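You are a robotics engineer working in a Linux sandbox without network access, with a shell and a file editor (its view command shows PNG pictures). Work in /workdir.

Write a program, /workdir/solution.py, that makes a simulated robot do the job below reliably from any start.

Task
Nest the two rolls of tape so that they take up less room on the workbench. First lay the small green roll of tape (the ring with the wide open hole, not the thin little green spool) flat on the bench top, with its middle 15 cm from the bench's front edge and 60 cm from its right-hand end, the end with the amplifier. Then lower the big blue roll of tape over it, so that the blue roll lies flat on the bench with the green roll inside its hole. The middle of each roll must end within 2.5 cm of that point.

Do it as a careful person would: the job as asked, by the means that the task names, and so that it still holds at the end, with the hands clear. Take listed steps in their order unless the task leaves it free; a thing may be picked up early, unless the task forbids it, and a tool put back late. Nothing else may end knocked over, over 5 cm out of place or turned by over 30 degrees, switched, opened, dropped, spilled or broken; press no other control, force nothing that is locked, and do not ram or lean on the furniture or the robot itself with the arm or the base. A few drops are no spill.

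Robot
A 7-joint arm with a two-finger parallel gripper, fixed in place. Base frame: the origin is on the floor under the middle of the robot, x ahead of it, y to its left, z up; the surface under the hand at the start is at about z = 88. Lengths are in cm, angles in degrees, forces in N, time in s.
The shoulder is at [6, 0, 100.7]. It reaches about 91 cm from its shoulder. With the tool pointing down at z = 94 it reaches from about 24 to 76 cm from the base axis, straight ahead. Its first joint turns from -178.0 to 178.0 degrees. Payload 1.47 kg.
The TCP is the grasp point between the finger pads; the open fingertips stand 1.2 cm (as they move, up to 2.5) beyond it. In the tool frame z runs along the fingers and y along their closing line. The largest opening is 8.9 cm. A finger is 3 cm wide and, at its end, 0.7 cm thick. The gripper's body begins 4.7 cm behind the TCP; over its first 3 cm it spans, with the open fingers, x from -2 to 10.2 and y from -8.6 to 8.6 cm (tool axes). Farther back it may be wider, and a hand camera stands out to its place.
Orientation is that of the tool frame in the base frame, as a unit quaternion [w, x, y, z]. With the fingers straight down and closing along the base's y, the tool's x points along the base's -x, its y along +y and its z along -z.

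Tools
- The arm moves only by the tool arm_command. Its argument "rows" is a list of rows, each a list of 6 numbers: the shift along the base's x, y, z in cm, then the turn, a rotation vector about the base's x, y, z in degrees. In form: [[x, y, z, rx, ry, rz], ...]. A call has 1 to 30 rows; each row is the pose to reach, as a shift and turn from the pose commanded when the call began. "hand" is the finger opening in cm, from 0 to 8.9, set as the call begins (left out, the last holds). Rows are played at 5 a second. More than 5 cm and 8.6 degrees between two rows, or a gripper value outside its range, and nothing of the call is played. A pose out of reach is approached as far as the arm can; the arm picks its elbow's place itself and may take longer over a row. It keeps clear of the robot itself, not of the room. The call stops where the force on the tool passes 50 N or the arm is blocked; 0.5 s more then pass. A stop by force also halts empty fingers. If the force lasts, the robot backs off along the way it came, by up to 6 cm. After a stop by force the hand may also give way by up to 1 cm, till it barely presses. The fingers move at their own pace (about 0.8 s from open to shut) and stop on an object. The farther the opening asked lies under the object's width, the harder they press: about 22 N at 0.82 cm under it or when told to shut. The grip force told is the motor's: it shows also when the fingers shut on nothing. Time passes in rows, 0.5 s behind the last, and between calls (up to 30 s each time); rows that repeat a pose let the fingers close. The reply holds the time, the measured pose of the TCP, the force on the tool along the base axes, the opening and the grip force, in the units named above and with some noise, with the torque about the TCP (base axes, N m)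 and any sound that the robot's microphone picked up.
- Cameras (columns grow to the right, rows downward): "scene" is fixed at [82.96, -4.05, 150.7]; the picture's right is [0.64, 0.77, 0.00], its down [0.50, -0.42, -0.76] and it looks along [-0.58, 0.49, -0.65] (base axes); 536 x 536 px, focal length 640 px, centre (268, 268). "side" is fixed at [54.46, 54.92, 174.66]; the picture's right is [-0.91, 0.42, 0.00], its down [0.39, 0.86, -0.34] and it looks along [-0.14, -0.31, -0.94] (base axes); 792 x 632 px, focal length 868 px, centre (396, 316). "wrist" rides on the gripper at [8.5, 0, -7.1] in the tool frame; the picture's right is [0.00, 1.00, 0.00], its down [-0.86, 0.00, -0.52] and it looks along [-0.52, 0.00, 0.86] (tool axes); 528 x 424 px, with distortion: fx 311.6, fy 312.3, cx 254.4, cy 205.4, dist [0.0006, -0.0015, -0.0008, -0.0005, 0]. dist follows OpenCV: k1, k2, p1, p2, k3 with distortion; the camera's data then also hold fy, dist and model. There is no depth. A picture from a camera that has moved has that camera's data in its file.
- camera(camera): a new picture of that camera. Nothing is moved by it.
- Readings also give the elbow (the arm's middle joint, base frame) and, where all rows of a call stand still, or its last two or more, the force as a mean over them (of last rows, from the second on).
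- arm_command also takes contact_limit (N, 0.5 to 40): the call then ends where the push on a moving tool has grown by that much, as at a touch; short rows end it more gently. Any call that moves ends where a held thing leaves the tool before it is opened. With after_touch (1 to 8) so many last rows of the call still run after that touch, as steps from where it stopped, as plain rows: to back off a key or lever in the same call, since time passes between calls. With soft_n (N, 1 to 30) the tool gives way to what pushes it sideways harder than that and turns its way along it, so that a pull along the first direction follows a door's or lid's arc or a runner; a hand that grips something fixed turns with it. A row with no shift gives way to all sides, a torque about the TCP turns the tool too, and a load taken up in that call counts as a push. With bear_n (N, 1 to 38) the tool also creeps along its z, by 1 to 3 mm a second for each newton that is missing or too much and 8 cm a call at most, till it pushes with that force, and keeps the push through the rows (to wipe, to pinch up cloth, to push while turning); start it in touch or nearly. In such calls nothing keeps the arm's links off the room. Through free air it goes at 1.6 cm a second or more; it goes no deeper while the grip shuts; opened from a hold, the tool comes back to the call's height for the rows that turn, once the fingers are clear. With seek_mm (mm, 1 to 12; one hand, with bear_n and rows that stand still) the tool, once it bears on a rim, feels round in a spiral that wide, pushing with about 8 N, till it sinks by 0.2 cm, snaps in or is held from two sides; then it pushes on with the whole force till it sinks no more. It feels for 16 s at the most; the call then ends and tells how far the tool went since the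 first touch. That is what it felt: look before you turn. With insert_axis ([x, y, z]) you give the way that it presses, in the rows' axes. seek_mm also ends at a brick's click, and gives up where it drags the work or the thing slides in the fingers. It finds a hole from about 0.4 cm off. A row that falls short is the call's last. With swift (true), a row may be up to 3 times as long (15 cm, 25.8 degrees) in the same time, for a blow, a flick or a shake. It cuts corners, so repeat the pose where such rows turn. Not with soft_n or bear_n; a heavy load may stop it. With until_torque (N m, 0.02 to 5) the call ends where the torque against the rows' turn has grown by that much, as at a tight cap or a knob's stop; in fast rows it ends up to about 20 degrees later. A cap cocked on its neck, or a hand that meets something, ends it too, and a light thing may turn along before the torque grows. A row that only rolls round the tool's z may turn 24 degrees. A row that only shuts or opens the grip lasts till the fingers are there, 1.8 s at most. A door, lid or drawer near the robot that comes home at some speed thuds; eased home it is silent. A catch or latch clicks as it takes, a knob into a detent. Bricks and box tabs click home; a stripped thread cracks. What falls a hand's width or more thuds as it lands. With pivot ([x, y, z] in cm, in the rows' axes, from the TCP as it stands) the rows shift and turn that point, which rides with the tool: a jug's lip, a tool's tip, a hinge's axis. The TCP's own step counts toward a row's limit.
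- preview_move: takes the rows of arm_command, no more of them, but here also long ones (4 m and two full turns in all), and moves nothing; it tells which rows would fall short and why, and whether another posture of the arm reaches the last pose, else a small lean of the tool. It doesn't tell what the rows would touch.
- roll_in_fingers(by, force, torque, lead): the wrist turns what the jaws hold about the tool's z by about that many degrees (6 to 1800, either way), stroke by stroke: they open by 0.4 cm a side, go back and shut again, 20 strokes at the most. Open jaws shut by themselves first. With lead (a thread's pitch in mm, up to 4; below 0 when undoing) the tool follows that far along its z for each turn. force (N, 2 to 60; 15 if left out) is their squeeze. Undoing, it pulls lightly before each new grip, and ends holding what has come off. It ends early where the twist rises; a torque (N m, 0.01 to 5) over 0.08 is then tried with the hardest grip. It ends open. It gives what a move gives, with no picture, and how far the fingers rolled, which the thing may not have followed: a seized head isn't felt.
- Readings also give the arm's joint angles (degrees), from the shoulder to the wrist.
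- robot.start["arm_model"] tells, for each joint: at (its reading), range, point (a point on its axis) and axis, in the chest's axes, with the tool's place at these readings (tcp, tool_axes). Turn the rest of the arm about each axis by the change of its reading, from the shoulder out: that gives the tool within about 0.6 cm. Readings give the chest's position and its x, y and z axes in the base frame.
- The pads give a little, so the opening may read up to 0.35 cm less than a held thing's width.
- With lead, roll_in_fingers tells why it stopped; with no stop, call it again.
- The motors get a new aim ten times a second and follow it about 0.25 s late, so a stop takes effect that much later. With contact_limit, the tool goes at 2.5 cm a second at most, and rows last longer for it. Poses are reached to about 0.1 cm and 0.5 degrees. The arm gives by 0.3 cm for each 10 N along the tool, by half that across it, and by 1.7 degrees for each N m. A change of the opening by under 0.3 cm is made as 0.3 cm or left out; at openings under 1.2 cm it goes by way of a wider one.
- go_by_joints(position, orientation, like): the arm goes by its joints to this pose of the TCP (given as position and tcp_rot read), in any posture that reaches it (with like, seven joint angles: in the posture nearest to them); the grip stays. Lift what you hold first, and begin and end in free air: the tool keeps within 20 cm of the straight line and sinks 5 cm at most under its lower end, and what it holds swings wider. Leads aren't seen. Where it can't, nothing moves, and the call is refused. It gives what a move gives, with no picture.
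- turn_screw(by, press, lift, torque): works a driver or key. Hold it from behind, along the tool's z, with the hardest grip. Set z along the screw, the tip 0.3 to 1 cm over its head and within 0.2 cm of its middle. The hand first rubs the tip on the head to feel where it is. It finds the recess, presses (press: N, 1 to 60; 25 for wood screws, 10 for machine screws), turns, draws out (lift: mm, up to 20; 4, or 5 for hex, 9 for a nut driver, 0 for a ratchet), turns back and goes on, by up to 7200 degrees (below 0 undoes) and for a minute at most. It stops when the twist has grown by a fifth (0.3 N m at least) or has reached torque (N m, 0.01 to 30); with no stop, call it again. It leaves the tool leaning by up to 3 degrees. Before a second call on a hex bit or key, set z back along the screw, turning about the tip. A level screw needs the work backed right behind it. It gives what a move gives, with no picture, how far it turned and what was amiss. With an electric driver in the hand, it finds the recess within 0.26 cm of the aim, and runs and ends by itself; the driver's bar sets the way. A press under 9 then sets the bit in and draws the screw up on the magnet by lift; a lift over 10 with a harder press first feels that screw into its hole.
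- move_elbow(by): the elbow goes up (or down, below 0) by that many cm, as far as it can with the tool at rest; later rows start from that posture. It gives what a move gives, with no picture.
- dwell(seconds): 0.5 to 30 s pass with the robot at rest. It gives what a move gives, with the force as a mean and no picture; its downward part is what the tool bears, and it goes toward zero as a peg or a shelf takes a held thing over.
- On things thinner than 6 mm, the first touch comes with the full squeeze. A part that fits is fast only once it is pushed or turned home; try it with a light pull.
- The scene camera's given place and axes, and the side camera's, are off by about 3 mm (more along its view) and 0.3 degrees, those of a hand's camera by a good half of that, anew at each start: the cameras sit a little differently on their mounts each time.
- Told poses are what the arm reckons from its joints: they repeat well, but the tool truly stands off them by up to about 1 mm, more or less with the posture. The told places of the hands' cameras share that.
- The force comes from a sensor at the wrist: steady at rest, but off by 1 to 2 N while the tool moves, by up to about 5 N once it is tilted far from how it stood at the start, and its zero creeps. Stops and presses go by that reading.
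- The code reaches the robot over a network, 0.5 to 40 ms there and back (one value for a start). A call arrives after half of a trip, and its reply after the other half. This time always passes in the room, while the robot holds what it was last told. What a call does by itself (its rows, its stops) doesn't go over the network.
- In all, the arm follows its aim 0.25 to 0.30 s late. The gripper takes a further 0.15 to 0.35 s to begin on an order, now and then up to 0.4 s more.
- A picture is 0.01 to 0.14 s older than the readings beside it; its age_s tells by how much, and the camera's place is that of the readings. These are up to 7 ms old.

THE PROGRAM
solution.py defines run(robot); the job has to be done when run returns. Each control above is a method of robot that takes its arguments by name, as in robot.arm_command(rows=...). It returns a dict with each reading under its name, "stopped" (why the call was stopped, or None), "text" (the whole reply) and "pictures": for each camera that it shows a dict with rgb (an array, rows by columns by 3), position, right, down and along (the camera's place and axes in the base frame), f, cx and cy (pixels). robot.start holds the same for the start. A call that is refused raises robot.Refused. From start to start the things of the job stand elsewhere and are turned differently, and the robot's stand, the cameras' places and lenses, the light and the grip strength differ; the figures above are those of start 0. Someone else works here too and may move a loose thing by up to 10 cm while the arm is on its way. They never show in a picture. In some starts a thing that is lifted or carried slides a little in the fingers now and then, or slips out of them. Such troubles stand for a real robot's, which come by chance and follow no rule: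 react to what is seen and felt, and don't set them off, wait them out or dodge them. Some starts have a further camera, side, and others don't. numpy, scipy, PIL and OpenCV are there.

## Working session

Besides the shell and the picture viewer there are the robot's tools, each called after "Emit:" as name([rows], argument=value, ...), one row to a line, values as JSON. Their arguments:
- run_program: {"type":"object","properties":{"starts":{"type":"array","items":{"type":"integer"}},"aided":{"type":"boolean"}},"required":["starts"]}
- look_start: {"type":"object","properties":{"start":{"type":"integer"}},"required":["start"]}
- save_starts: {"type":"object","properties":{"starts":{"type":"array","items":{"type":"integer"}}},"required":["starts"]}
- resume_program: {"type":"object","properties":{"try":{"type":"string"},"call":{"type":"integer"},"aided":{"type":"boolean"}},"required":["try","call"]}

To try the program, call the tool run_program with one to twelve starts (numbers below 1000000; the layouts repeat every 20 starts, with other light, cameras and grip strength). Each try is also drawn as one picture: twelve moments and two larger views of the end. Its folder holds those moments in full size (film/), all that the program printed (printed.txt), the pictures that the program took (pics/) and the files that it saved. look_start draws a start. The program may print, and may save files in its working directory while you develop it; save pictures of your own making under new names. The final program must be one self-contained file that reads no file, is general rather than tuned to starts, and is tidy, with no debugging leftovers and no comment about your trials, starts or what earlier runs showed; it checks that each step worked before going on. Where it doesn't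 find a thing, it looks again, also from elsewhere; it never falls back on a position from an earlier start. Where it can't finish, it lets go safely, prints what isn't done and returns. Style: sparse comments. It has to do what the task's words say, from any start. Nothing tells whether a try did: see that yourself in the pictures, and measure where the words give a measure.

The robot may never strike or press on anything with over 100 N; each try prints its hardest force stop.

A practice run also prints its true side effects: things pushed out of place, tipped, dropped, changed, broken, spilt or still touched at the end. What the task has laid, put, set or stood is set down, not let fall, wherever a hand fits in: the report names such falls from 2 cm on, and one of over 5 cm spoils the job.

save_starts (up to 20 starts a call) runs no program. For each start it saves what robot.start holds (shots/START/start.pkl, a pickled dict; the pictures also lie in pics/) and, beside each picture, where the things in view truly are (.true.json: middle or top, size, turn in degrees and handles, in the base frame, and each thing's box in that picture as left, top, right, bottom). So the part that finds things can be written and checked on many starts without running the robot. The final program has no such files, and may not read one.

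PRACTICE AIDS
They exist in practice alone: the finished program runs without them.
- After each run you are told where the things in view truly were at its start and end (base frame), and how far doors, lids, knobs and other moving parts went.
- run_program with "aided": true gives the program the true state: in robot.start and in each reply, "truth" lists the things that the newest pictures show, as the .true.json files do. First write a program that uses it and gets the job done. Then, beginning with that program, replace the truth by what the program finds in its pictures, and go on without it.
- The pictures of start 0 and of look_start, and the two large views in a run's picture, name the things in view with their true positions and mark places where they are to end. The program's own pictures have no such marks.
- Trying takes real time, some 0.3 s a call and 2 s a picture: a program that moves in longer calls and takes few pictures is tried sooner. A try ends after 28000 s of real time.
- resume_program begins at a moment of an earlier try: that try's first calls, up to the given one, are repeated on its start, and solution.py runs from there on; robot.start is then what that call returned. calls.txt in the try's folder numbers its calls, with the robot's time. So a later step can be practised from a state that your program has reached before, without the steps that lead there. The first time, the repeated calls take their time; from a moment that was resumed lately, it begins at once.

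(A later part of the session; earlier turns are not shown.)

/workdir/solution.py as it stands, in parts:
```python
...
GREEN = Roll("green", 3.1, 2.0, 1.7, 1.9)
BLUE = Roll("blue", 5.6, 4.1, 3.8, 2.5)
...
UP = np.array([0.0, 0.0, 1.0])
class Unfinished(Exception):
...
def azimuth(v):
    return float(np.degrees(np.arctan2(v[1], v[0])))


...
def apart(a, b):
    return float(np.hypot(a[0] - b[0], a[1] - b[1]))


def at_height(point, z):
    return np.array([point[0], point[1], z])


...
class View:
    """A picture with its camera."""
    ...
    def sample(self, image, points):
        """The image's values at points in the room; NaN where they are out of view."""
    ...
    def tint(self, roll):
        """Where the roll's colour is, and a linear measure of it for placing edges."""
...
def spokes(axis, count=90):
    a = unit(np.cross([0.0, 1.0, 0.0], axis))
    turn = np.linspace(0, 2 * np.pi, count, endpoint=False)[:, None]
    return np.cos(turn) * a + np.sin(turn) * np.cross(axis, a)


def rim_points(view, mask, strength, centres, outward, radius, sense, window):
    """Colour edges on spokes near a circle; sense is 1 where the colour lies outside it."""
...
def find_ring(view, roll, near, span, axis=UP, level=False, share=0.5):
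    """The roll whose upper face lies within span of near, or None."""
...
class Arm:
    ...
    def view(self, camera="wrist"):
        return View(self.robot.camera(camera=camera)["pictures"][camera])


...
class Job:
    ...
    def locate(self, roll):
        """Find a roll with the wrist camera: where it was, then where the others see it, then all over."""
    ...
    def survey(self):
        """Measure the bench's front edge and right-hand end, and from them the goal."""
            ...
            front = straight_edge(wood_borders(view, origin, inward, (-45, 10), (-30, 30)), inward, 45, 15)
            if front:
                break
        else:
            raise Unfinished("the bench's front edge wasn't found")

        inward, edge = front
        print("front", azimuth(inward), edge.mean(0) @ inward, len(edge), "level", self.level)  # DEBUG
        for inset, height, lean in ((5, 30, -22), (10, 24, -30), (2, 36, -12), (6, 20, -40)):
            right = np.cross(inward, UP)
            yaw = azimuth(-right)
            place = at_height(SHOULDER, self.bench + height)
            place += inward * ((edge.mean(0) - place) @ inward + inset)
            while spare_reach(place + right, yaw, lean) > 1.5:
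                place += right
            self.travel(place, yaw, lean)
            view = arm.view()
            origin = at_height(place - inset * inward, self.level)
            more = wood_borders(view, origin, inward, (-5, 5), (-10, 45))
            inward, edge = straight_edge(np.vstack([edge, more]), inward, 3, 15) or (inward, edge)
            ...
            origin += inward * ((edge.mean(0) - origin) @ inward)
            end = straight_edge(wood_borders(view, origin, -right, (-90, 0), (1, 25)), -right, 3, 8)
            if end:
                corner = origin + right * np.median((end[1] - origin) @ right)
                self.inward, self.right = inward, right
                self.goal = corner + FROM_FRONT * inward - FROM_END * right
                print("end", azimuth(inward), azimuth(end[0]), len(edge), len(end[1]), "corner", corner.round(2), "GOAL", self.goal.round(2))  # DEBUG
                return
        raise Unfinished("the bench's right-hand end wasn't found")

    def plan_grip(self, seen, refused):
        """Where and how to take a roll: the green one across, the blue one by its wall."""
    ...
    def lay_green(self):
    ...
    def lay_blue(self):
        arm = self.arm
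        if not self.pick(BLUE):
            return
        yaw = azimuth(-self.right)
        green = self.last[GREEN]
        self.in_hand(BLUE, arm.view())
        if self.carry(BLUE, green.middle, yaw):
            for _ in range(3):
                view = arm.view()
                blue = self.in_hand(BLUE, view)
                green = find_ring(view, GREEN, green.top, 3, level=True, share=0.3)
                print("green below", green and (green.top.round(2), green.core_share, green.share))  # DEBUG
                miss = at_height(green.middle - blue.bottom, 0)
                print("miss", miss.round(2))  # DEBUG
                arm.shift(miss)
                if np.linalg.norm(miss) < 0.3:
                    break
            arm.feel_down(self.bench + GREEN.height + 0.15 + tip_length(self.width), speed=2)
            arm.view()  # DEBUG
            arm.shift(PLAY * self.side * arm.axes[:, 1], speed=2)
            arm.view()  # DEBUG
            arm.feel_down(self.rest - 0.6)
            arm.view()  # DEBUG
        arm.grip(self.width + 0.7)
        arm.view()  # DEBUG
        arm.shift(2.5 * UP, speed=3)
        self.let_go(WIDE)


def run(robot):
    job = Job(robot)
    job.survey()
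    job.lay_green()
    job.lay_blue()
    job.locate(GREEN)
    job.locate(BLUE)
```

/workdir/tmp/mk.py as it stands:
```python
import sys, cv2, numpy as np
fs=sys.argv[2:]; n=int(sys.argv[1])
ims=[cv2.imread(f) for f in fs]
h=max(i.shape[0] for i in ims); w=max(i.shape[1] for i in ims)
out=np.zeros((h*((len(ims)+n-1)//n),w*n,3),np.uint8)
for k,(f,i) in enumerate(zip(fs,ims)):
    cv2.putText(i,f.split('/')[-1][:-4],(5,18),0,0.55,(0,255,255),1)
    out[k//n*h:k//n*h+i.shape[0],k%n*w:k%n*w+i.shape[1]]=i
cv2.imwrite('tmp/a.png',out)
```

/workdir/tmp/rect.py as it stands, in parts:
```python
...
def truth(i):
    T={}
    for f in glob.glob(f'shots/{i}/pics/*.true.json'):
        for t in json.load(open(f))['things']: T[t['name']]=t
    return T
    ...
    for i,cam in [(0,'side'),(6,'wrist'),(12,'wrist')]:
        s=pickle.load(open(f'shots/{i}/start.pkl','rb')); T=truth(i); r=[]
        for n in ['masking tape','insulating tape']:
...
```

Emit:
run_program(starts=[4])

```text
start 4: the program ran to its end; ended at 62 s after 47 calls; force stops 0; side effects: none; picture: runs/005_start4/film.png
truly, at the start (base frame, cm): insulating tape middle [43.3, 44.9, 88.9], turned 77.0 degrees; masking tape middle [59.3, 31.8, 89.2], turned 7.0 degrees
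truly, at the end (base frame, cm): insulating tape middle [70.8, 19.6, 88.9], turned 86.0 degrees; workbench top top [83.1, 49.2, 88.0], turned -45.0 degrees; masking tape middle [70.2, 19.2, 89.2], turned 8.0 degrees; blue plectrum middle [56.6, 57.9, 88.1], turned 55.0 degrees; green nine-volt battery middle [78.6, 47.3, 88.8], turned -30.0 degrees; red plectrum middle [54.3, 60.8, 88.1], turned -15.0 degrees; wire offcut middle [63.0, 61.7, 88.2], turned -5.0 degrees; desoldering wick middle [51.4, 67.6, 88.4], turned 25.0 degrees; battery tester middle [77.8, 62.3, 89.3], turned -45.0 degrees; guitar lead plug middle [57.2, 72.2, 88.7], turned 46.0 degrees
.6, 5.5, 96.6, -2.2, 59.9, -99.3] stopped in row 6: the force on the tool changed by as much as was asked; the commanded pos 
  arm 40.5 [55.77, 28.75, 91.54] 131 0.4 4.4 [0.2, -0.1, -0.4] [0.02, 0.03, 0.0] [25.1, 22.6, 5.7, 96.1, -2.1, 61.3, -99.3]  
  arm 42.1 [55.82, 28.75, 91.49] 131 0.3 2.04 [0.2, 0.2, -0.3] [-0.08, 0.05, 0.0] [25.1, 22.7, 5.7, 96.0, -2.2, 61.4, -99.3]  
gripped 2.04
  arm 43.5 [55.86, 28.77, 94.74] 131 0.3 2.04 [0.0, -0.3, -1.5] [0.01, 0.04, -0.01] [24.9, 21.3, 6.0, 92.6, -2.0, 66.2, -99.4]  
in hand blue (array([0.01, 4.63, 1.17]), 0.4, np.float64(0.83), np.float64(0.73))
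  arm 46.2 [67.53, 16.26, 94.73] 135 -0.2 2.04 [-0.2, -0.1, -1.1] [-0.03, 0.01, 0.0] [12.8, 34.7, 3.1, 71.9, -2.1, 73.4, -119.0]  
in hand blue (array([0.04, 4.62, 1.14]), 0.3, np.float64(0.82), np.float64(0.72))
green below (array([70.82, 19.59, 89.72]), np.float64(0.5777777777777777), np.float64(0.49444444444444446))
miss [0.06 0.06 0.  ]
  arm 47.3 [67.54, 16.38, 94.85] 135 -0.3 2.04 [-0.1, -0.2, -1.1] [-0.01, 0.02, -0.01] [12.9, 34.9, 3.2, 71.6, -2.2, 73.6, -118.9]  
  arm 49.1 [67.54, 16.39, 92.4] 135 -0.3 2.04 [0.0, 0.0, -1.2] [-0.04, 0.05, 0.0] [12.7, 35.4, 3.3, 74.7, -2.3, 69.9, -118.8]  
  arm 50.4 [67.07, 15.91, 92.43] 135 -0.3 2.0 [0.0, -0.2, -1.1] [0.0, 0.04, 0.0] [12.2, 33.7, 3.4, 77.5, -2.1, 68.5, -119.2]  
  arm 52.4 [67.01, 15.89, 91.59] 135 -0.2 2.0 [0.0, -0.4, 0.5] [0.11, 0.03, -0.02] [12.1, 34.1, 3.5, 78.2, -2.1, 67.5, -119.2] stopped in row 7: the force on the tool changed by as much as was asked; the commanded pos 
  arm 53.9 [67.01, 15.89, 91.59] 135 -0.2 2.72 [-0.2, -0.1, 0.1] [0.01, -0.02, 0.0] [12.1, 34.0, 3.5, 78.3, -2.1, 67.5, -119.2]  
  arm 55.7 [67.09, 15.88, 94.05] 135 -0.1 2.72 [0.0, 0.0, -0.1] [0.0, 0.0, 0.0] [12.1, 33.8, 3.6, 74.5, -2.3, 71.9, -119.1]  
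  arm 57.5 [67.1, 15.88, 94.07] 135 -0.1 8.88 [-0.1, -0.1, -0.2] [0.01, -0.02, -0.01] [12.1, 33.8, 3.6, 74.5, -2.3, 72.0, -119.1]  
  arm 58.7 [67.08, 15.85, 95.94] 135 -0.2 8.88 [-0.1, -0.2, -0.2] [0.02, -0.01, -0.01] [11.9, 33.0, 3.8, 72.9, -2.1, 74.0, -119.3]  
  arm 60.3 [64.51, 22.04, 107.88] 135 -0.2 8.88 [0.1, -0.2, -0.4] [0.03, 0.01, -0.01] [18.0, 37.1, 5.7, 46.4, -3.6, 96.7, -113.4]  
look green (array([70.34, 19.91, 90.12]), 55.5, np.float64(0.87), np.float64(0.72))
  arm 62.5 [55.93, 35.07, 108.06] 135 0.2 8.88 [0.4, -0.4, 0.1] [0.06, 0.05, -0.01] [29.7, 31.0, 9.1, 56.3, -4.5, 92.7, -97.7]  
look blue (array([70.39, 18.99, 89.85]), 1.2, np.float64(1.0), np.float64(0.93))
```

View /workdir/runs/005_start4/film.png

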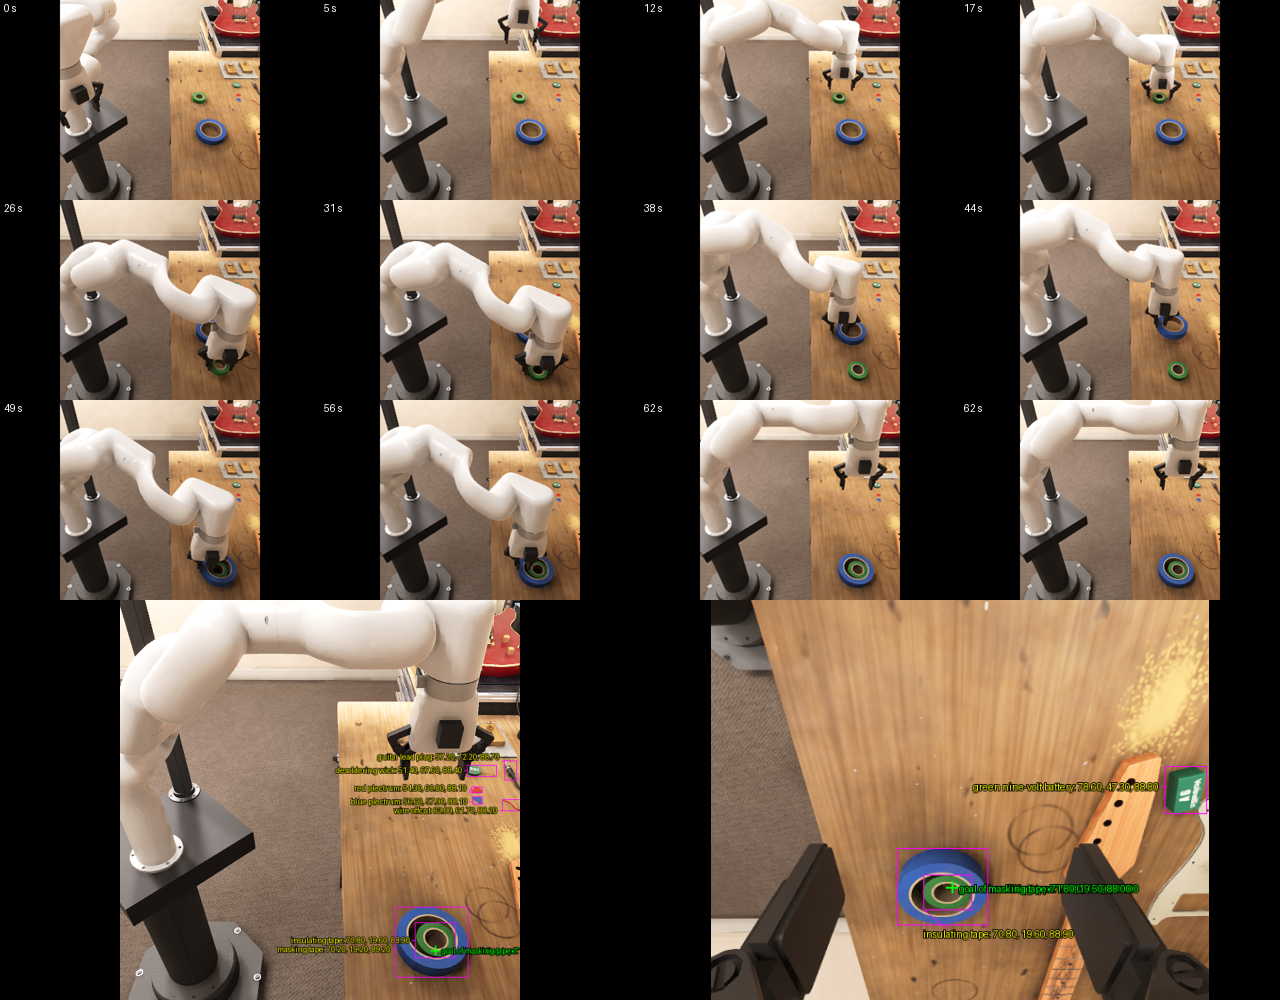

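```bash
cd /workdir; grep -v '^  arm' runs/005_start4/printed.txt | head -16;  python3 tmp/mk.py 4 $(ls runs/005_start4/pics/*wrist.png | sed -n '2,20p'); python3 -c "
import cv2; i=cv2.imread('tmp/a.png'); cv2.imwrite('tmp/a.png',cv2.resize(i,None,fx=.75,fy=.75,interpolation=cv2.INTER_AREA))"
```

```text
hints [array([42.62946315, 44.66801937, 89.9       ]), array([58.69625759, 31.54619   , 90.5       ])]
look green (array([43.23, 44.98, 89.73]), 3.6, np.float64(1.0), np.float64(1.0))
look blue (array([59.41, 31.73, 89.95]), 1.3, np.float64(1.0), np.float64(1.0))
front 45.38614630382421 48.71935329947701 61 level 87.45296137000297
end 45.29083498441051 134.65175571055153 146 48 corner [102.91 -33.34  87.45] GOAL [70.82 19.53 87.45]
look green (array([43.32, 44.87, 89.72]), 1.1, np.float64(1.0), np.float64(0.96))
gripped 6.16
in hand green (array([-0.06,  0.03,  0.5 ]), 0.9, np.float64(1.0), np.float64(0.95))
look green (array([70.8 , 19.63, 89.72]), 1.1, np.float64(1.0), np.float64(0.97))
look blue (array([59.32, 31.76, 90.31]), 0.3, np.float64(0.89), np.float64(0.9))
gripped 2.04
in hand blue (array([0.01, 4.63, 1.17]), 0.4, np.float64(0.83), np.float64(0.73))
in hand blue (array([0.04, 4.62, 1.14]), 0.3, np.float64(0.82), np.float64(0.72))
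green below (array([70.82, 19.59, 89.72]), np.float64(0.5777777777777777), np.float64(0.49444444444444446))
miss [0.06 0.06 0.  ]
look green (array([70.34, 19.91, 90.12]), 55.5, np.float64(0.87), np.float64(0.72))
```

View /workdir/tmp/a.png

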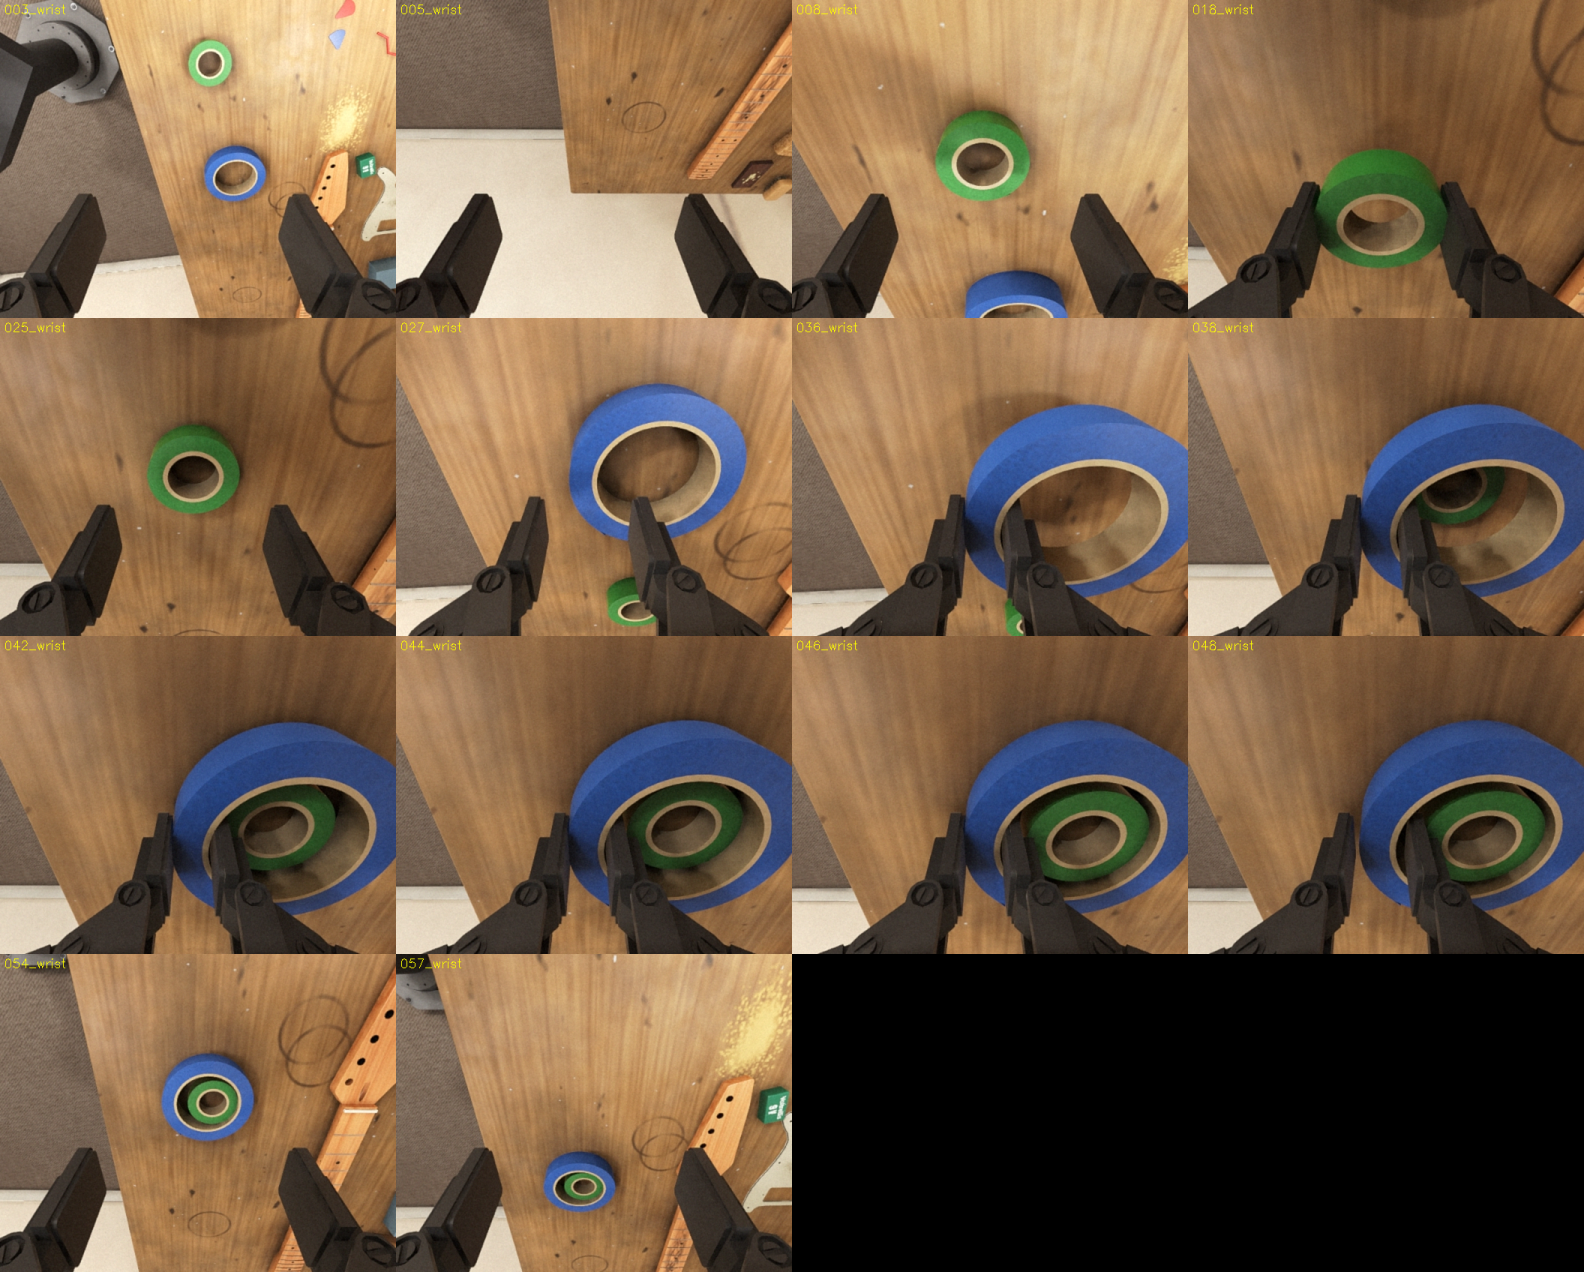

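```bash
cd /workdir; python3 - <<'E'
s=open('solution.py').read()
s=s.replace('''        for inset, height, lean in ((5, 30, -22), (10, 24, -30), (2, 36, -12), (6, 20, -40)):
            right = np.cross(inward, UP)
            yaw = azimuth(-right)
''','''        for inset, height, lean in ((5, 30, -22), (4, 26, 55), (8, 32, 65)):
            right = np.cross(inward, UP)
            yaw = azimuth(-right if lean < 0 else right)
''')
s=s.replace('''# DEBUG
                return
        raise Unfinished("the bench's right-hand end''','''# DEBUG
                if lean > 0:
                    return
        raise Unfinished("the bench's right-hand end''')
s=s[:s.index('def run(robot)')]+'''def run(robot):
    job = Job(robot)
    job.survey()
    for _ in range(4):
        job.lay_green()
        if apart(job.locate(GREEN).middle, job.goal) < 1:
            break
    for _ in range(4):
        job.lay_blue()
        if apart(job.locate(BLUE).middle, job.goal) < 2:
            break
'''
s=s.replace('''                print("green below", green and (green.top.round(2), green.core_share, green.share))  # DEBUG
''','''                print("green below", green and (green.top.round(2), green.core_share, green.share))  # DEBUG
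''')
s=s.replace('''            arm.view()  # DEBUG
''','').replace('''        arm.view()  # DEBUG
''','')
open('solution.py','w').write(s)
E
grep -n "arm.view()" solution.py | wc -l
```

```text
8
```

Emit:
run_program(starts=[0,1,2,3,5,6,7,8])

```text
start 0: the program crashed; ended at 7 s after 6 calls; force stops 0; side effects: none; picture: runs/006_start0/film.png
truly, at the start (base frame, cm): insulating tape middle [33.9, 55.9, 88.9], turned -90.0 degrees; workbench top top [76.0, 56.2, 88.0], turned -45.0 degrees; masking tape middle [52.5, 36.8, 89.2], turned -41.0 degrees; blue plectrum middle [49.5, 65.0, 88.1], turned 55.0 degrees; red plectrum middle [47.3, 67.8, 88.1], turned -15.0 degrees; desoldering wick middle [44.4, 74.6, 88.4], turned 25.0 degrees
truly, at the end (base frame, cm): insulating tape middle [33.9, 55.9, 88.9], turned -90.0 degrees; masking tape middle [52.5, 36.8, 89.2], turned -41.0 degrees; spare guitar neck middle [87.4, 29.6, 89.0], turned -45.0 degrees
  arm 0.0 [22.75, 44.51, 112.59] 180 0.0 8.88 [0.0, 0.0, 0.0] [0.0, 0.0, 0.0] [68.6, 0.7, 0.8, 90.0, 0.0, 89.3, -110.6]  
hints [array([34.47458927, 55.71211226, 89.9       ]), array([52.45403078, 36.33653741, 90.5       ])]
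  arm 2.2 [34.61, 47.82, 118.04] 136 0.0 8.88 [-0.1, -0.2, 0.1] [0.04, -0.01, 0.01] [58.8, 27.4, 0.7, 43.7, -0.3, 108.7, -76.4]  
look green (array([33.99, 55.93, 90.09]), 2.1, np.float64(1.0), np.float64(1.0))
look blue (array([52.65, 36.82, 90.45]), 0.7, np.float64(1.0), np.float64(1.0))
front 45.03047100699706 49.05451766921884 50 level 87.94864502933049
  arm 6.1 [68.03, 8.52, 117.91] 135 -22.2 8.88 [0.2, 0.2, 0.0] [-0.01, 0.03, -0.02] [22.3, 28.1, -12.6, 49.7, -12.5, 90.3, -124.9]  
end 45.07423020776515 134.87082742311688 136 48 corner [ 96.28 -26.78  87.95] GOAL [64.39 26.21 87.95]
  arm 7.3 [68.65, 7.71, 117.63] 128 -19.2 8.88 [0.1, -0.2, -0.4] [0.02, 0.0, 0.0] [17.0, 44.3, -12.2, 20.8, -8.6, 105.9, -122.4]  
Traceback (most recent call last):
  File "solution.py", line 565, in run
    job.survey()
    ~~~~~~~~~~^^
  File "solution.py", line 432, in survey
    self.travel(place, yaw, lean)
    ~~~~~~~~~~~^^^^^^^^^^^^^^^^^^
  File "solution.py", line 360, in travel
    if not arm.move(target, yaw, lean, **options):
           ~~~~~~~~^^^^^^^^^^^^^^^^^^^^^^^^^^^^^^
  File "solution.py", line 308, in move
    self.note(self.robot.arm_command(rows=rows, **options))
              ~~~~~~~~~~~~~~~~~~~~~~^^^^^^^^^^^^^^^^^^^^^^
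Refused: row 1 steps farther than a row can; nothing moved

start 1: the program crashed; ended at 9 s after 6 calls; force stops 0; side effects: none; picture: runs/006_start1/film.png
truly, at the start (base frame, cm): insulating tape middle [26.9, 51.7, 88.9], turned -173.0 degrees; workbench top top [72.5, 45.6, 88.0], turned -45.0 degrees; masking tape middle [39.7, 37.2, 89.2], turned 137.0 degrees
truly, at the end (base frame, cm): insulating tape middle [26.9, 51.7, 88.9], turned -173.0 degrees; workbench top top [72.5, 45.6, 88.0], turned -45.0 degrees; masking tape middle [39.7, 37.2, 89.2], turned 137.0 degrees; spare guitar neck middle [83.9, 19.0, 89.0], turned -45.0 degrees
  arm 0.0 [39.04, 3.44, 109.82] 180 -0.1 8.87 [0.0, 0.0, 0.0] [0.0, 0.0, 0.0] [72.8, -45.0, -42.1, 119.8, -28.6, 96.0, -143.0]  
hints [array([26.85601311, 51.79585427, 89.9       ]), array([39.81310631, 36.84093585, 90.5       ])]
  arm 2.6 [26.25, 49.63, 117.98] 143 0.1 8.87 [0.0, -0.1, 0.2] [0.02, 0.0, -0.01] [66.2, 19.5, 2.3, 56.1, -0.7, 104.3, -75.1]  
look green (array([26.81, 51.56, 90.08]), 4.5, np.float64(1.0), np.float64(1.0))
look blue (array([39.72, 36.96, 90.47]), 1.1, np.float64(1.0), np.float64(1.0))
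front 44.66830204308629 38.66036701319305 53 level 87.9722797451673
  arm 7.7 [69.86, -8.61, 118.02] 135 -21.9 8.87 [-0.8, -0.2, -0.1] [0.04, -0.09, 0.05] [14.0, 29.4, -29.2, 51.2, 1.3, 84.5, -144.4]  
end 45.102123733902566 134.7451062028398 123 48 corner [ 92.49 -37.53  87.97] GOAL [60.58 15.44 87.97]
  arm 8.9 [70.42, -9.27, 117.74] 127 -19.1 8.87 [-0.2, -0.4, -0.3] [0.05, -0.01, 0.03] [3.3, 45.3, -26.7, 21.0, 6.9, 101.3, -138.7]  
Traceback (most recent call last):
  File "solution.py", line 565, in run
    job.survey()
    ~~~~~~~~~~^^
  File "solution.py", line 432, in survey
    self.travel(place, yaw, lean)
    ~~~~~~~~~~~^^^^^^^^^^^^^^^^^^
  File "solution.py", line 360, in travel
    if not arm.move(target, yaw, lean, **options):
           ~~~~~~~~^^^^^^^^^^^^^^^^^^^^^^^^^^^^^^
  File "solution.py", line 308, in move
    self.note(self.robot.arm_command(rows=rows, **options))
              ~~~~~~~~~~~~~~~~~~~~~~^^^^^^^^^^^^^^^^^^^^^^
Refused: row 1 steps farther than a row can; nothing moved

start 2: the program crashed; ended at 7 s after 6 calls; force stops 0; side effects: none; picture: runs/006_start2/film.png
truly, at the start (base frame, cm): insulating tape middle [32.4, 53.0, 88.9], turned -17.0 degrees; workbench top top [76.0, 49.2, 88.0], turned -45.0 degrees; masking tape middle [52.5, 34.1, 89.2], turned -156.0 degrees
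truly, at the end (base frame, cm): insulating tape middle [32.4, 53.0, 88.9], turned -17.0 degrees; workbench top top [76.0, 49.2, 88.0], turned -45.0 degrees; masking tape middle [52.5, 34.1, 89.2], turned -156.0 degrees; spare guitar neck middle [87.4, 22.6, 89.0], turned -45.0 degrees
  arm 0.0 [17.11, 41.76, 119.02] 180 0.1 8.88 [0.0, 0.0, 0.0] [0.0, 0.0, 0.0] [73.3, -4.0, 1.7, 84.2, 0.2, 99.8, -105.1]  
hints [array([32.52670885, 52.99584765, 89.9       ]), array([52.38486274, 34.26535186, 90.5       ])]
  arm 2.0 [34.68, 47.29, 118.0] 135 -0.1 8.88 [0.0, 0.1, -0.1] [-0.02, -0.02, 0.01] [58.1, 25.8, 1.3, 46.4, -0.8, 107.9, -75.9]  
look green (array([32.29, 52.99, 90.18]), 0.7, np.float64(1.0), np.float64(1.0))
look blue (array([52.47, 34.04, 90.38]), 0.4, np.float64(1.0), np.float64(1.0))
front 45.14680329698271 43.80813392814017 59 level 87.8758787096569
  arm 6.3 [69.93, -0.89, 117.86] 135 -21.7 8.88 [-0.6, 0.5, 0.1] [-0.07, -0.07, 0.0] [13.7, 28.9, -15.1, 49.3, -8.1, 87.3, -134.9]  
end 45.17969227721277 134.49738069220848 139 48 corner [ 95.69 -33.35  87.88] GOAL [63.7  19.58 87.88]
  arm 7.5 [70.43, -1.46, 117.7] 129 -19.2 8.88 [-0.2, 0.6, -0.1] [-0.09, -0.03, 0.0] [9.3, 42.3, -16.0, 25.4, -3.8, 100.7, -131.8]  
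Traceback (most recent call last):
  File "solution.py", line 565, in run
    job.survey()
    ~~~~~~~~~~^^
  File "solution.py", line 432, in survey
    self.travel(place, yaw, lean)
    ~~~~~~~~~~~^^^^^^^^^^^^^^^^^^
  File "solution.py", line 360, in travel
    if not arm.move(target, yaw, lean, **options):
           ~~~~~~~~^^^^^^^^^^^^^^^^^^^^^^^^^^^^^^
  File "solution.py", line 308, in move
    self.note(self.robot.arm_command(rows=rows, **options))
              ~~~~~~~~~~~~~~~~~~~~~~^^^^^^^^^^^^^^^^^^^^^^
Refused: row 1 steps farther than a row can; nothing moved

start 3: the program crashed; ended at 8 s after 6 calls; force stops 0; side effects: none; picture: runs/006_start3/film.png
truly, at the start (base frame, cm): insulating tape middle [39.0, 46.3, 88.9], turned 75.0 degrees; workbench top top [76.0, 42.1, 88.0], turned -45.0 degrees; masking tape middle [48.9, 32.3, 89.2], turned -66.0 degrees; blue plectrum middle [49.5, 50.8, 88.1], turned 55.0 degrees; red plectrum middle [47.3, 53.7, 88.1], turned -15.0 degrees; desoldering wick middle [44.3, 60.5, 88.4], turned 25.0 degrees; red hookup wire middle [34.4, 68.1, 90.8], turned -45.0 degrees; wire offcut middle [55.9, 54.6, 88.2], turned -5.0 degrees; pot holding block middle [33.2, 69.3, 89.5], turned -45.0 degrees; volume pot middle [32.1, 70.4, 90.3], turned -45.0 degrees
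truly, at the end (base frame, cm): insulating tape middle [39.0, 46.3, 88.9], turned 75.0 degrees; workbench top top [76.0, 42.1, 88.0], turned -45.0 degrees; masking tape middle [48.9, 32.3, 89.2], turned -66.0 degrees; spare guitar neck middle [87.4, 15.5, 89.0], turned -45.0 degrees
truly, parts that move: battery test key slides from 0 (shut) to 2 (open) mm: -0 at the start, -0 to -0 on the way, -0 at the end
  arm 0.0 [30.38, 34.89, 115.7] 180 -0.0 8.89 [0.0, 0.0, 0.0] [0.0, 0.0, 0.0] [53.6, -7.7, 1.3, 94.0, 0.2, 93.7, -125.2]  
hints [array([39.20083162, 45.98679731, 89.9       ]), array([49.10447252, 32.00213076, 90.5       ])]
  arm 2.1 [37.89, 44.89, 118.04] 130 0.0 8.89 [-0.2, 0.2, -0.6] [-0.02, -0.05, -0.01] [54.4, 24.9, 0.4, 47.6, -0.2, 107.5, -75.8]  
look green (array([39.06, 46.27, 89.54]), 3.8, np.float64(1.0), np.float64(1.0))
look blue (array([49.04, 32.18, 90.05]), 1.1, np.float64(1.0), np.float64(1.0))
front 44.8868394445733 38.85166732071908 59 level 87.54928889568244
  arm 6.6 [70.71, -8.92, 117.54] 135 -21.7 8.89 [-0.3, 0.1, 0.1] [-0.02, -0.03, 0.0] [6.3, 30.6, -16.8, 47.9, -4.7, 85.3, -142.4]  
end 45.22580211597375 134.84513337883195 130 48 corner [ 96.35 -40.98  87.55] GOAL [64.33 11.93 87.55]
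  arm 8.0 [71.09, -9.39, 117.23] 129 -19.5 8.89 [0.3, -0.1, -0.3] [0.0, 0.02, -0.01] [2.2, 43.4, -18.0, 25.0, -0.5, 98.2, -138.7]  
Traceback (most recent call last):
  File "solution.py", line 565, in run
    job.survey()
    ~~~~~~~~~~^^
  File "solution.py", line 432, in survey
    self.travel(place, yaw, lean)
    ~~~~~~~~~~~^^^^^^^^^^^^^^^^^^
  File "solution.py", line 360, in travel
    if not arm.move(target, yaw, lean, **options):
           ~~~~~~~~^^^^^^^^^^^^^^^^^^^^^^^^^^^^^^
  File "solution.py", line 308, in move
    self.note(self.robot.arm_command(rows=rows, **options))
              ~~~~~~~~~~~~~~~~~~~~~~^^^^^^^^^^^^^^^^^^^^^^
Refused: row 1 steps farther than a row can; nothing moved

start 5: the program crashed; ended at 7 s after 6 calls; force stops 0; side effects: none; picture: runs/006_start5/film.png
truly, at the start (base frame, cm): insulating tape middle [36.0, 53.8, 88.9], turned 74.0 degrees; workbench top top [79.5, 45.6, 88.0], turned -45.0 degrees; masking tape middle [54.3, 36.8, 89.2], turned -125.0 degrees; red plectrum middle [50.8, 57.2, 88.1], turned -15.0 degrees; blue plectrum middle [53.0, 54.4, 88.1], turned 55.0 degrees; desoldering wick middle [47.9, 64.0, 88.4], turned 25.0 degrees; red hookup wire middle [37.9, 71.6, 90.8], turned -45.0 degrees; pot holding block middle [36.7, 72.8, 89.5], turned -45.0 degrees; volume pot middle [35.7, 73.9, 90.3], turned -45.0 degrees; wire offcut middle [59.5, 58.1, 88.2], turned -5.0 degrees; guitar lead plug middle [53.6, 68.7, 88.7], turned 46.0 degrees; scorched soldering board middle [38.9, 76.4, 88.3], turned -45.0 degrees
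truly, at the end (base frame, cm): insulating tape middle [36.0, 53.8, 88.9], turned 74.0 degrees; workbench top top [79.5, 45.6, 88.0], turned -45.0 degrees; masking tape middle [54.3, 36.8, 89.2], turned -125.0 degrees; spare guitar neck middle [91.0, 19.0, 89.0], turned -45.0 degrees
  arm 0.0 [30.86, 42.13, 115.18] 180 -0.1 8.88 [0.0, 0.0, 0.0] [0.0, 0.0, 0.0] [57.2, 4.9, 2.4, 80.6, -0.3, 94.4, -120.2]  
hints [array([36.15504335, 53.92105125, 89.9       ]), array([54.40838877, 37.03913935, 90.5       ])]
  arm 1.9 [35.93, 46.74, 118.0] 134 -0.0 8.88 [0.0, 0.1, -0.1] [-0.02, -0.01, 0.0] [57.9, 26.9, -1.1, 44.6, 0.6, 108.6, -77.1]  
look green (array([35.95, 53.65, 90.13]), 2.9, np.float64(1.0), np.float64(1.0))
look blue (array([54.29, 36.53, 90.4 ]), 1.1, np.float64(1.0), np.float64(1.0))
front 44.694209619133744 43.68521037533945 61 level 87.90331039778387
  arm 6.2 [69.89, -1.43, 117.97] 135 -21.9 8.88 [-0.1, 0.2, 0.0] [-0.02, 0.02, 0.01] [14.2, 29.1, -16.8, 49.1, -7.5, 87.4, -134.8]  
end 45.0106269341626 133.76105381403434 146 48 corner [ 99.39 -37.58  87.9 ] GOAL [67.56 15.44 87.9 ]
  arm 7.4 [70.43, -2.1, 117.61] 128 -19.1 8.88 [0.3, 0.1, -0.2] [-0.01, 0.07, 0.01] [7.9, 44.8, -15.8, 20.8, -3.4, 102.8, -131.2]  
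Traceback (most recent call last):
  File "solution.py", line 565, in run
    job.survey()
    ~~~~~~~~~~^^
  File "solution.py", line 432, in survey
    self.travel(place, yaw, lean)
    ~~~~~~~~~~~^^^^^^^^^^^^^^^^^^
  File "solution.py", line 360, in travel
    if not arm.move(target, yaw, lean, **options):
           ~~~~~~~~^^^^^^^^^^^^^^^^^^^^^^^^^^^^^^
  File "solution.py", line 308, in move
    self.note(self.robot.arm_command(rows=rows, **options))
              ~~~~~~~~~~~~~~~~~~~~~~^^^^^^^^^^^^^^^^^^^^^^
Refused: row 1 steps farther than a row can; nothing moved

start 6: the program crashed; ended at 8 s after 6 calls; force stops 0; side effects: none; picture: runs/006_start6/film.png
truly, at the start (base frame, cm): insulating tape middle [31.7, 46.2, 88.9], turned -31.0 degrees; workbench top top [72.5, 45.6, 88.0], turned -45.0 degrees; masking tape middle [44.3, 38.0, 89.2], turned 166.0 degrees; blue plectrum middle [46.0, 54.4, 88.1], turned 55.0 degrees; red plectrum middle [43.7, 57.2, 88.1], turned -15.0 degrees; wire offcut middle [52.4, 58.1, 88.2], turned -5.0 degrees; desoldering wick middle [40.8, 64.0, 88.4], turned 25.0 degrees; green nine-volt battery middle [68.0, 43.8, 88.8], turned -30.0 degrees; guitar lead plug middle [46.6, 68.7, 88.7], turned 46.0 degrees; red hookup wire middle [30.9, 71.6, 90.8], turned -45.0 degrees; battery test key middle [68.4, 55.0, 90.9], slid to -0.0 (shut 0.0, open 0.2)
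truly, at the end (base frame, cm): insulating tape middle [31.7, 46.2, 88.9], turned -31.0 degrees; workbench top top [72.5, 45.6, 88.0], turned -45.0 degrees; masking tape middle [44.3, 38.0, 89.2], turned 166.0 degrees; spare guitar neck middle [83.9, 19.0, 89.0], turned -45.0 degrees
truly, parts that move: battery test key slides from 0 (shut) to 2 (open) mm: -0 at the start, -0 to -0 on the way, -0 at the end
  arm 0.0 [35.83, 32.68, 109.69] 180 0.1 8.88 [0.0, 0.0, 0.0] [0.0, 0.0, 0.0] [46.8, -6.7, 0.7, 103.0, 0.1, 83.8, -132.5]  
hints [array([31.95018392, 46.0668693 , 89.9       ]), array([44.38377681, 37.73540202, 90.5       ])]
  arm 2.2 [31.68, 47.88, 118.03] 138 -0.2 8.88 [0.3, -0.4, -0.1] [0.06, 0.06, 0.01] [60.6, 22.0, 2.0, 52.2, -0.9, 105.7, -75.4]  
look green (array([31.63, 46.32, 89.94]), 7.4, np.float64(1.0), np.float64(1.0))
look blue (array([44.47, 37.82, 89.92]), 4.2, np.float64(0.97), np.float64(0.89))
front 44.85508056012532 38.637691925255815 58 level 87.42501516820491
  arm 7.1 [70.57, -9.11, 117.45] 135 -21.6 8.88 [-0.1, 0.2, 0.8] [0.02, 0.0, 0.02] [10.1, 31.2, -24.5, 48.2, -0.2, 85.3, -144.2]  
end 45.29685569371295 135.12705390752168 127 48 corner [ 92.87 -37.56  87.43] GOAL [60.77 15.31 87.43]
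  arm 8.4 [71.01, -9.67, 117.09] 129 -19.2 8.88 [0.0, 0.0, 0.1] [0.02, 0.0, 0.02] [1.5, 46.8, -23.0, 19.1, 4.8, 101.0, -139.6]  
Traceback (most recent call last):
  File "solution.py", line 565, in run
    job.survey()
    ~~~~~~~~~~^^
  File "solution.py", line 432, in survey
    self.travel(place, yaw, lean)
    ~~~~~~~~~~~^^^^^^^^^^^^^^^^^^
  File "solution.py", line 360, in travel
    if not arm.move(target, yaw, lean, **options):
           ~~~~~~~~^^^^^^^^^^^^^^^^^^^^^^^^^^^^^^
  File "solution.py", line 308, in move
    self.note(self.robot.arm_command(rows=rows, **options))
              ~~~~~~~~~~~~~~~~~~~~~~^^^^^^^^^^^^^^^^^^^^^^
Refused: row 1 steps farther than a row can; nothing moved

start 7: the program crashed; ended at 8 s after 6 calls; force stops 0; side effects: none; picture: runs/006_start7/film.png
truly, at the start (base frame, cm): insulating tape middle [34.4, 49.8, 88.9], turned 113.0 degrees; workbench top top [76.0, 49.1, 88.0], turned -45.0 degrees; masking tape middle [50.8, 37.5, 89.2], turned -80.0 degrees; red hookup wire middle [34.4, 75.1, 90.8], turned -45.0 degrees; volume pot middle [32.2, 77.4, 90.3], turned -45.0 degrees; pot holding block middle [33.2, 76.4, 89.5], turned -45.0 degrees
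truly, at the end (base frame, cm): insulating tape middle [34.4, 49.8, 88.9], turned 113.0 degrees; workbench top top [76.0, 49.1, 88.0], turned -45.0 degrees; masking tape middle [50.8, 37.5, 89.2], turned -80.0 degrees; spare guitar neck middle [87.4, 22.5, 89.0], turned -45.0 degrees
  arm 0.0 [11.05, 43.21, 110.03] 180 0.0 8.88 [0.0, 0.0, 0.0] [0.0, 0.0, 0.0] [83.2, -8.1, 0.1, 103.9, 0.0, 84.2, -96.7]  
hints [array([34.53700949, 49.8871577 , 89.9       ]), array([51.04596844, 37.12342847, 90.5       ])]
  arm 2.4 [35.05, 47.18, 117.96] 135 0.1 8.88 [0.1, 0.2, 0.2] [-0.03, 0.01, 0.01] [57.8, 26.0, 1.0, 46.2, -0.3, 107.8, -76.1]  
look green (array([34.38, 49.61, 89.69]), 4.8, np.float64(1.0), np.float64(1.0))
look blue (array([51.01, 37.03, 89.88]), 2.5, np.float64(1.0), np.float64(0.97))
front 44.75805916455172 43.60788864602754 59 level 87.38301233628985
  arm 6.7 [70.59, -2.1, 117.42] 135 -22.1 8.88 [-0.3, 0.4, 0.0] [-0.07, -0.07, -0.02] [12.7, 30.0, -15.6, 48.7, -7.8, 86.5, -135.4]  
end 45.13823538078328 134.70223193422243 138 48 corner [ 96.61 -34.64  87.38] GOAL [64.67 18.32 87.38]
  arm 7.9 [70.9, -2.72, 117.16] 128 -19.5 8.88 [-0.2, -0.4, -0.8] [0.01, -0.04, 0.02] [8.2, 42.8, -15.7, 25.7, -4.1, 99.7, -131.6]  
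Traceback (most recent call last):
  File "solution.py", line 565, in run
    job.survey()
    ~~~~~~~~~~^^
  File "solution.py", line 432, in survey
    self.travel(place, yaw, lean)
    ~~~~~~~~~~~^^^^^^^^^^^^^^^^^^
  File "solution.py", line 360, in travel
    if not arm.move(target, yaw, lean, **options):
           ~~~~~~~~^^^^^^^^^^^^^^^^^^^^^^^^^^^^^^
  File "solution.py", line 308, in move
    self.note(self.robot.arm_command(rows=rows, **options))
              ~~~~~~~~~~~~~~~~~~~~~~^^^^^^^^^^^^^^^^^^^^^^
Refused: row 1 steps farther than a row can; nothing moved

start 8: the program crashed; ended at 8 s after 6 calls; force stops 0; side effects: none; picture: runs/006_start8/film.png
truly, at the start (base frame, cm): insulating tape middle [30.6, 54.5, 88.9], turned 8.0 degrees; workbench top top [79.5, 52.7, 88.0], turned -45.0 degrees; masking tape middle [39.4, 43.5, 89.2], turned 134.0 degrees
truly, at the end (base frame, cm): insulating tape middle [30.6, 54.5, 88.9], turned 8.0 degrees; masking tape middle [39.4, 43.5, 89.2], turned 134.0 degrees; spare guitar neck middle [91.0, 26.1, 89.0], turned -45.0 degrees
  arm 0.0 [38.13, 9.05, 112.87] 180 -0.0 8.88 [0.0, 0.0, 0.0] [0.0, 0.0, 0.0] [71.0, -36.4, -36.0, 114.5, -20.6, 96.0, -141.5]  
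hints [array([30.21466453, 54.22486792, 89.9       ]), array([39.55696046, 43.61795972, 90.5       ])]
  arm 2.6 [26.56, 51.29, 117.97] 144 -0.0 8.88 [-0.3, -0.1, -0.5] [0.02, -0.04, 0.01] [67.7, 25.7, 0.8, 46.5, -0.3, 107.8, -76.1]  
look green (array([30.89, 54.37, 89.79]), 3.9, np.float64(1.0), np.float64(1.0))
look blue (array([39.72, 43.28, 90.4 ]), 1.2, np.float64(1.0), np.float64(1.0))
front 44.785711892282556 48.9011295438292 44 level 87.89799387033604
  arm 7.0 [68.07, 7.89, 117.92] 135 -21.9 8.88 [0.1, 0.5, -1.0] [-0.11, -0.03, -0.02] [24.4, 28.0, -17.6, 50.5, -9.5, 89.6, -126.1]  
end 44.96831036734093 134.54848164514297 130 48 corner [ 99.79 -30.75  87.9 ] GOAL [68.  22.3 87.9]
  arm 8.2 [68.62, 7.16, 117.63] 128 -19.1 8.88 [0.6, 0.1, -0.3] [-0.03, 0.08, -0.02] [17.1, 45.7, -17.1, 18.4, -4.3, 106.9, -123.0]  
Traceback (most recent call last):
  File "solution.py", line 565, in run
    job.survey()
    ~~~~~~~~~~^^
  File "solution.py", line 432, in survey
    self.travel(place, yaw, lean)
    ~~~~~~~~~~~^^^^^^^^^^^^^^^^^^
  File "solution.py", line 360, in travel
    if not arm.move(target, yaw, lean, **options):
           ~~~~~~~~^^^^^^^^^^^^^^^^^^^^^^^^^^^^^^
  File "solution.py", line 308, in move
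    self.note(self.robot.arm_command(rows=rows, **options))
              ~~~~~~~~~~~~~~~~~~~~~~^^^^^^^^^^^^^^^^^^^^^^
Refused: row 1 steps farther than a row can; nothing moved
```

```bash
cd /workdir; cat > tmp/lib.py <<'E'
import sys,time,json,glob,pickle,cv2,numpy as np
sys.path.insert(0,'/workdir/tmp'); sys.path.insert(0,'/workdir')
from rect import truth
U=np.array([1,-1,0])/2**.5; V=np.array([1,1,0])/2**.5
def load(f):
    p=json.load(open(f[:-4]+'.json')); p['rgb']=cv2.imread(f)[...,::-1]; return p
def top(i):
    i%=20
    return np.array({4:[83.1,49.2,88],16:[np.nan]*3}.get(i) or truth(i)['workbench top']['top'])
def goal(i): return top(i)+13*U-29*V
E
cat > tmp/t2.py <<'E'
from lib import *
from solution import *
def edge(v,o,along,across,s):
    t=np.arange(-3,3,0.05); G=o+s[:,None,None]*along+t[None,:,None]*across
    c=np.stack([v.sample(v.rgb[...,k].copy(),G) for k in range(3)],-1); ok=np.isfinite(c).all((1,2)); c=c[ok]
    if len(c)<10: return None
    a=c[:,:15].mean(1); b=c[:,-15:].mean(1); d=b-a
    w=lambda x:(x[:,0]-x[:,2])/(x[:,0]+x[:,2]+30)
    g=(w(b)>0.25)&(w(a)<0.18)&(a.mean(1)>60)
    if g.sum()<10: return None
    sh=((c-a[:,None])*d[:,None]).sum(-1)/(d*d).sum(-1)[:,None]
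    m=np.median(sh[g],0); return t[np.argmax(m>0.5)]-0.025
F=[];E=[]
for i in range(20):
    if i==16: continue
    s=pickle.load(open(f'shots/{i}/start.pkl','rb'))
    for cam in ['scene','side']:
        v=View(s['pictures'][cam]); c=goal(i)+60*U-15*V
        if (v.eye-c)@V>0: F.append(edge(v,c,-U,V,np.arange(60,110,1.0)))
        E.append(edge(v,c,V,-U,np.arange(1,20,.5)))
F=np.array([f for f in F if f is not None]);E=np.array([f for f in E if f is not None])
print('front',F.mean(),F.std(),len(F)); print('end',E.round(2))
for d in sorted(glob.glob('runs/00[56]_*')):
    i=int(d.split('start')[1]); fs=sorted(glob.glob(d+'/pics/*wrist.png')); c=goal(i)+60*U-15*V
    v1,v2=View(load(fs[1])),View(load(fs[2]))
    T=truth(i)
    print(i,'front',round(edge(v1,c,-U,V,np.arange(70,110,1.0)),2),round(edge(v2,c,-U,V,np.arange(20,50,1.0)),2),'end',round(edge(v2,c,V,-U,np.arange(1,12,.5)),2),
      [ (find_ring(v1,r,at_height(T[n]['centre'],88+r.height),5).middle-T[n]['centre']).round(2) for r,n in [(GREEN,'insulating tape'),(BLUE,'masking tape')]])
E
python3 tmp/t2.py
cat > tmp/t3.py <<'E'
from lib import *
from solution import *
for f,r,c in [('008',GREEN,[43.3,44.9,89.9]),('025',GREEN,[70.8,19.6,89.9]),('027',BLUE,[59.3,31.8,90.5]),('036',BLUE,[59.3,31.8,93.6]),('003',GREEN,[43.3,44.9,89.9]),('003',BLUE,[59.3,31.8,90.5])]:
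    v=View(load(f'runs/005_start4/pics/{f}_wrist.png')); s=find_ring(v,r,np.array(c),3)
    m,st=v.tint(r); out=spokes(UP); t=s.top
    facing=out@(v.eye-t)>r.outer; drop=np.where(facing,r.height,0)
    res=[]
    for cen,rad,sense,sel in [(t+0*out,r.core,1,None),(t-drop[:,None]*UP,r.outer,-1,False),(t-drop[:,None]*UP,r.outer,-1,True)]:
        p,w=rim_points(v,m,st,cen,out,rad,sense,0.3); e=np.linalg.norm(p-cen[w],axis=1)
        if sel is not None: e=e[facing[w]==sel]
        res.append(np.round(np.percentile(e,[25,50,75]),3) if len(e) else None)
    print(f,r.name,s.top.round(2),res)
E
python3 tmp/t3.py
```

```text
front -0.5500000000000088 0.3532586399037761 24
end [1.17 0.07 1.82]
4 front -0.43 -0.48 end 1.67 [array([-0.03,  0.04, -0.12]), array([ 0.13, -0.11, -0.51])]
0 front -0.33 -0.38 end -0.08 [array([0.12, 0.05, 0.24]), array([0.16, 0.02, 0.  ])]
1 front -0.68 -0.68 end 0.07 [array([-0.03, -0.19,  0.23]), array([ 0.04, -0.26,  0.02])]
2 front -0.53 -0.53 end 0.67 [array([-0.1 , -0.01,  0.33]), array([-0.02, -0.06, -0.08])]
008 green [43.32 44.87 89.72] [array([2.033, 2.045, 2.052]), array([3.098, 3.102, 3.104]), array([3.042, 3.064, 3.076])]
025 green [70.8  19.63 89.72] [array([2.03 , 2.045, 2.056]), array([3.091, 3.098, 3.103]), array([3.046, 3.069, 3.078])]
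027 blue [59.32 31.76 90.31] [array([4.1  , 4.105, 4.11 ]), array([5.562, 5.591, 5.599]), array([5.592, 5.597, 5.601])]
036 blue [59.36 31.8  93.58] [array([4.087, 4.098, 4.107]), array([5.517, 5.554, 5.577]), array([5.597, 5.599, 5.601])]
003 green [43.23 44.98 89.73] [array([2.005, 2.019, 2.032]), array([3.099, 3.111, 3.127]), array([2.994, 3.007, 3.04 ])]
003 blue [59.41 31.72 89.94] [array([4.168, 4.189, 4.209]), array([5.569, 5.59 , 5.618]), array([5.526, 5.558, 5.586])]Traceback (most recent call last):
  File "/workdir/tmp/t2.py", line 27, in <module>
    print(i,'front',round(edge(v1,c,-U,V,np.arange(70,110,1.0)),2),round(edge(v2,c,-U,V,np.arange(20,50,1.0)),2),'end',round(edge(v2,c,V,-U,np.arange(1,12,.5)),2),
                    ~~~~~^^^^^^^^^^^^^^^^^^^^^^^^^^^^^^^^^^^^^^^^^
TypeError: type NoneType doesn't define __round__ method
```

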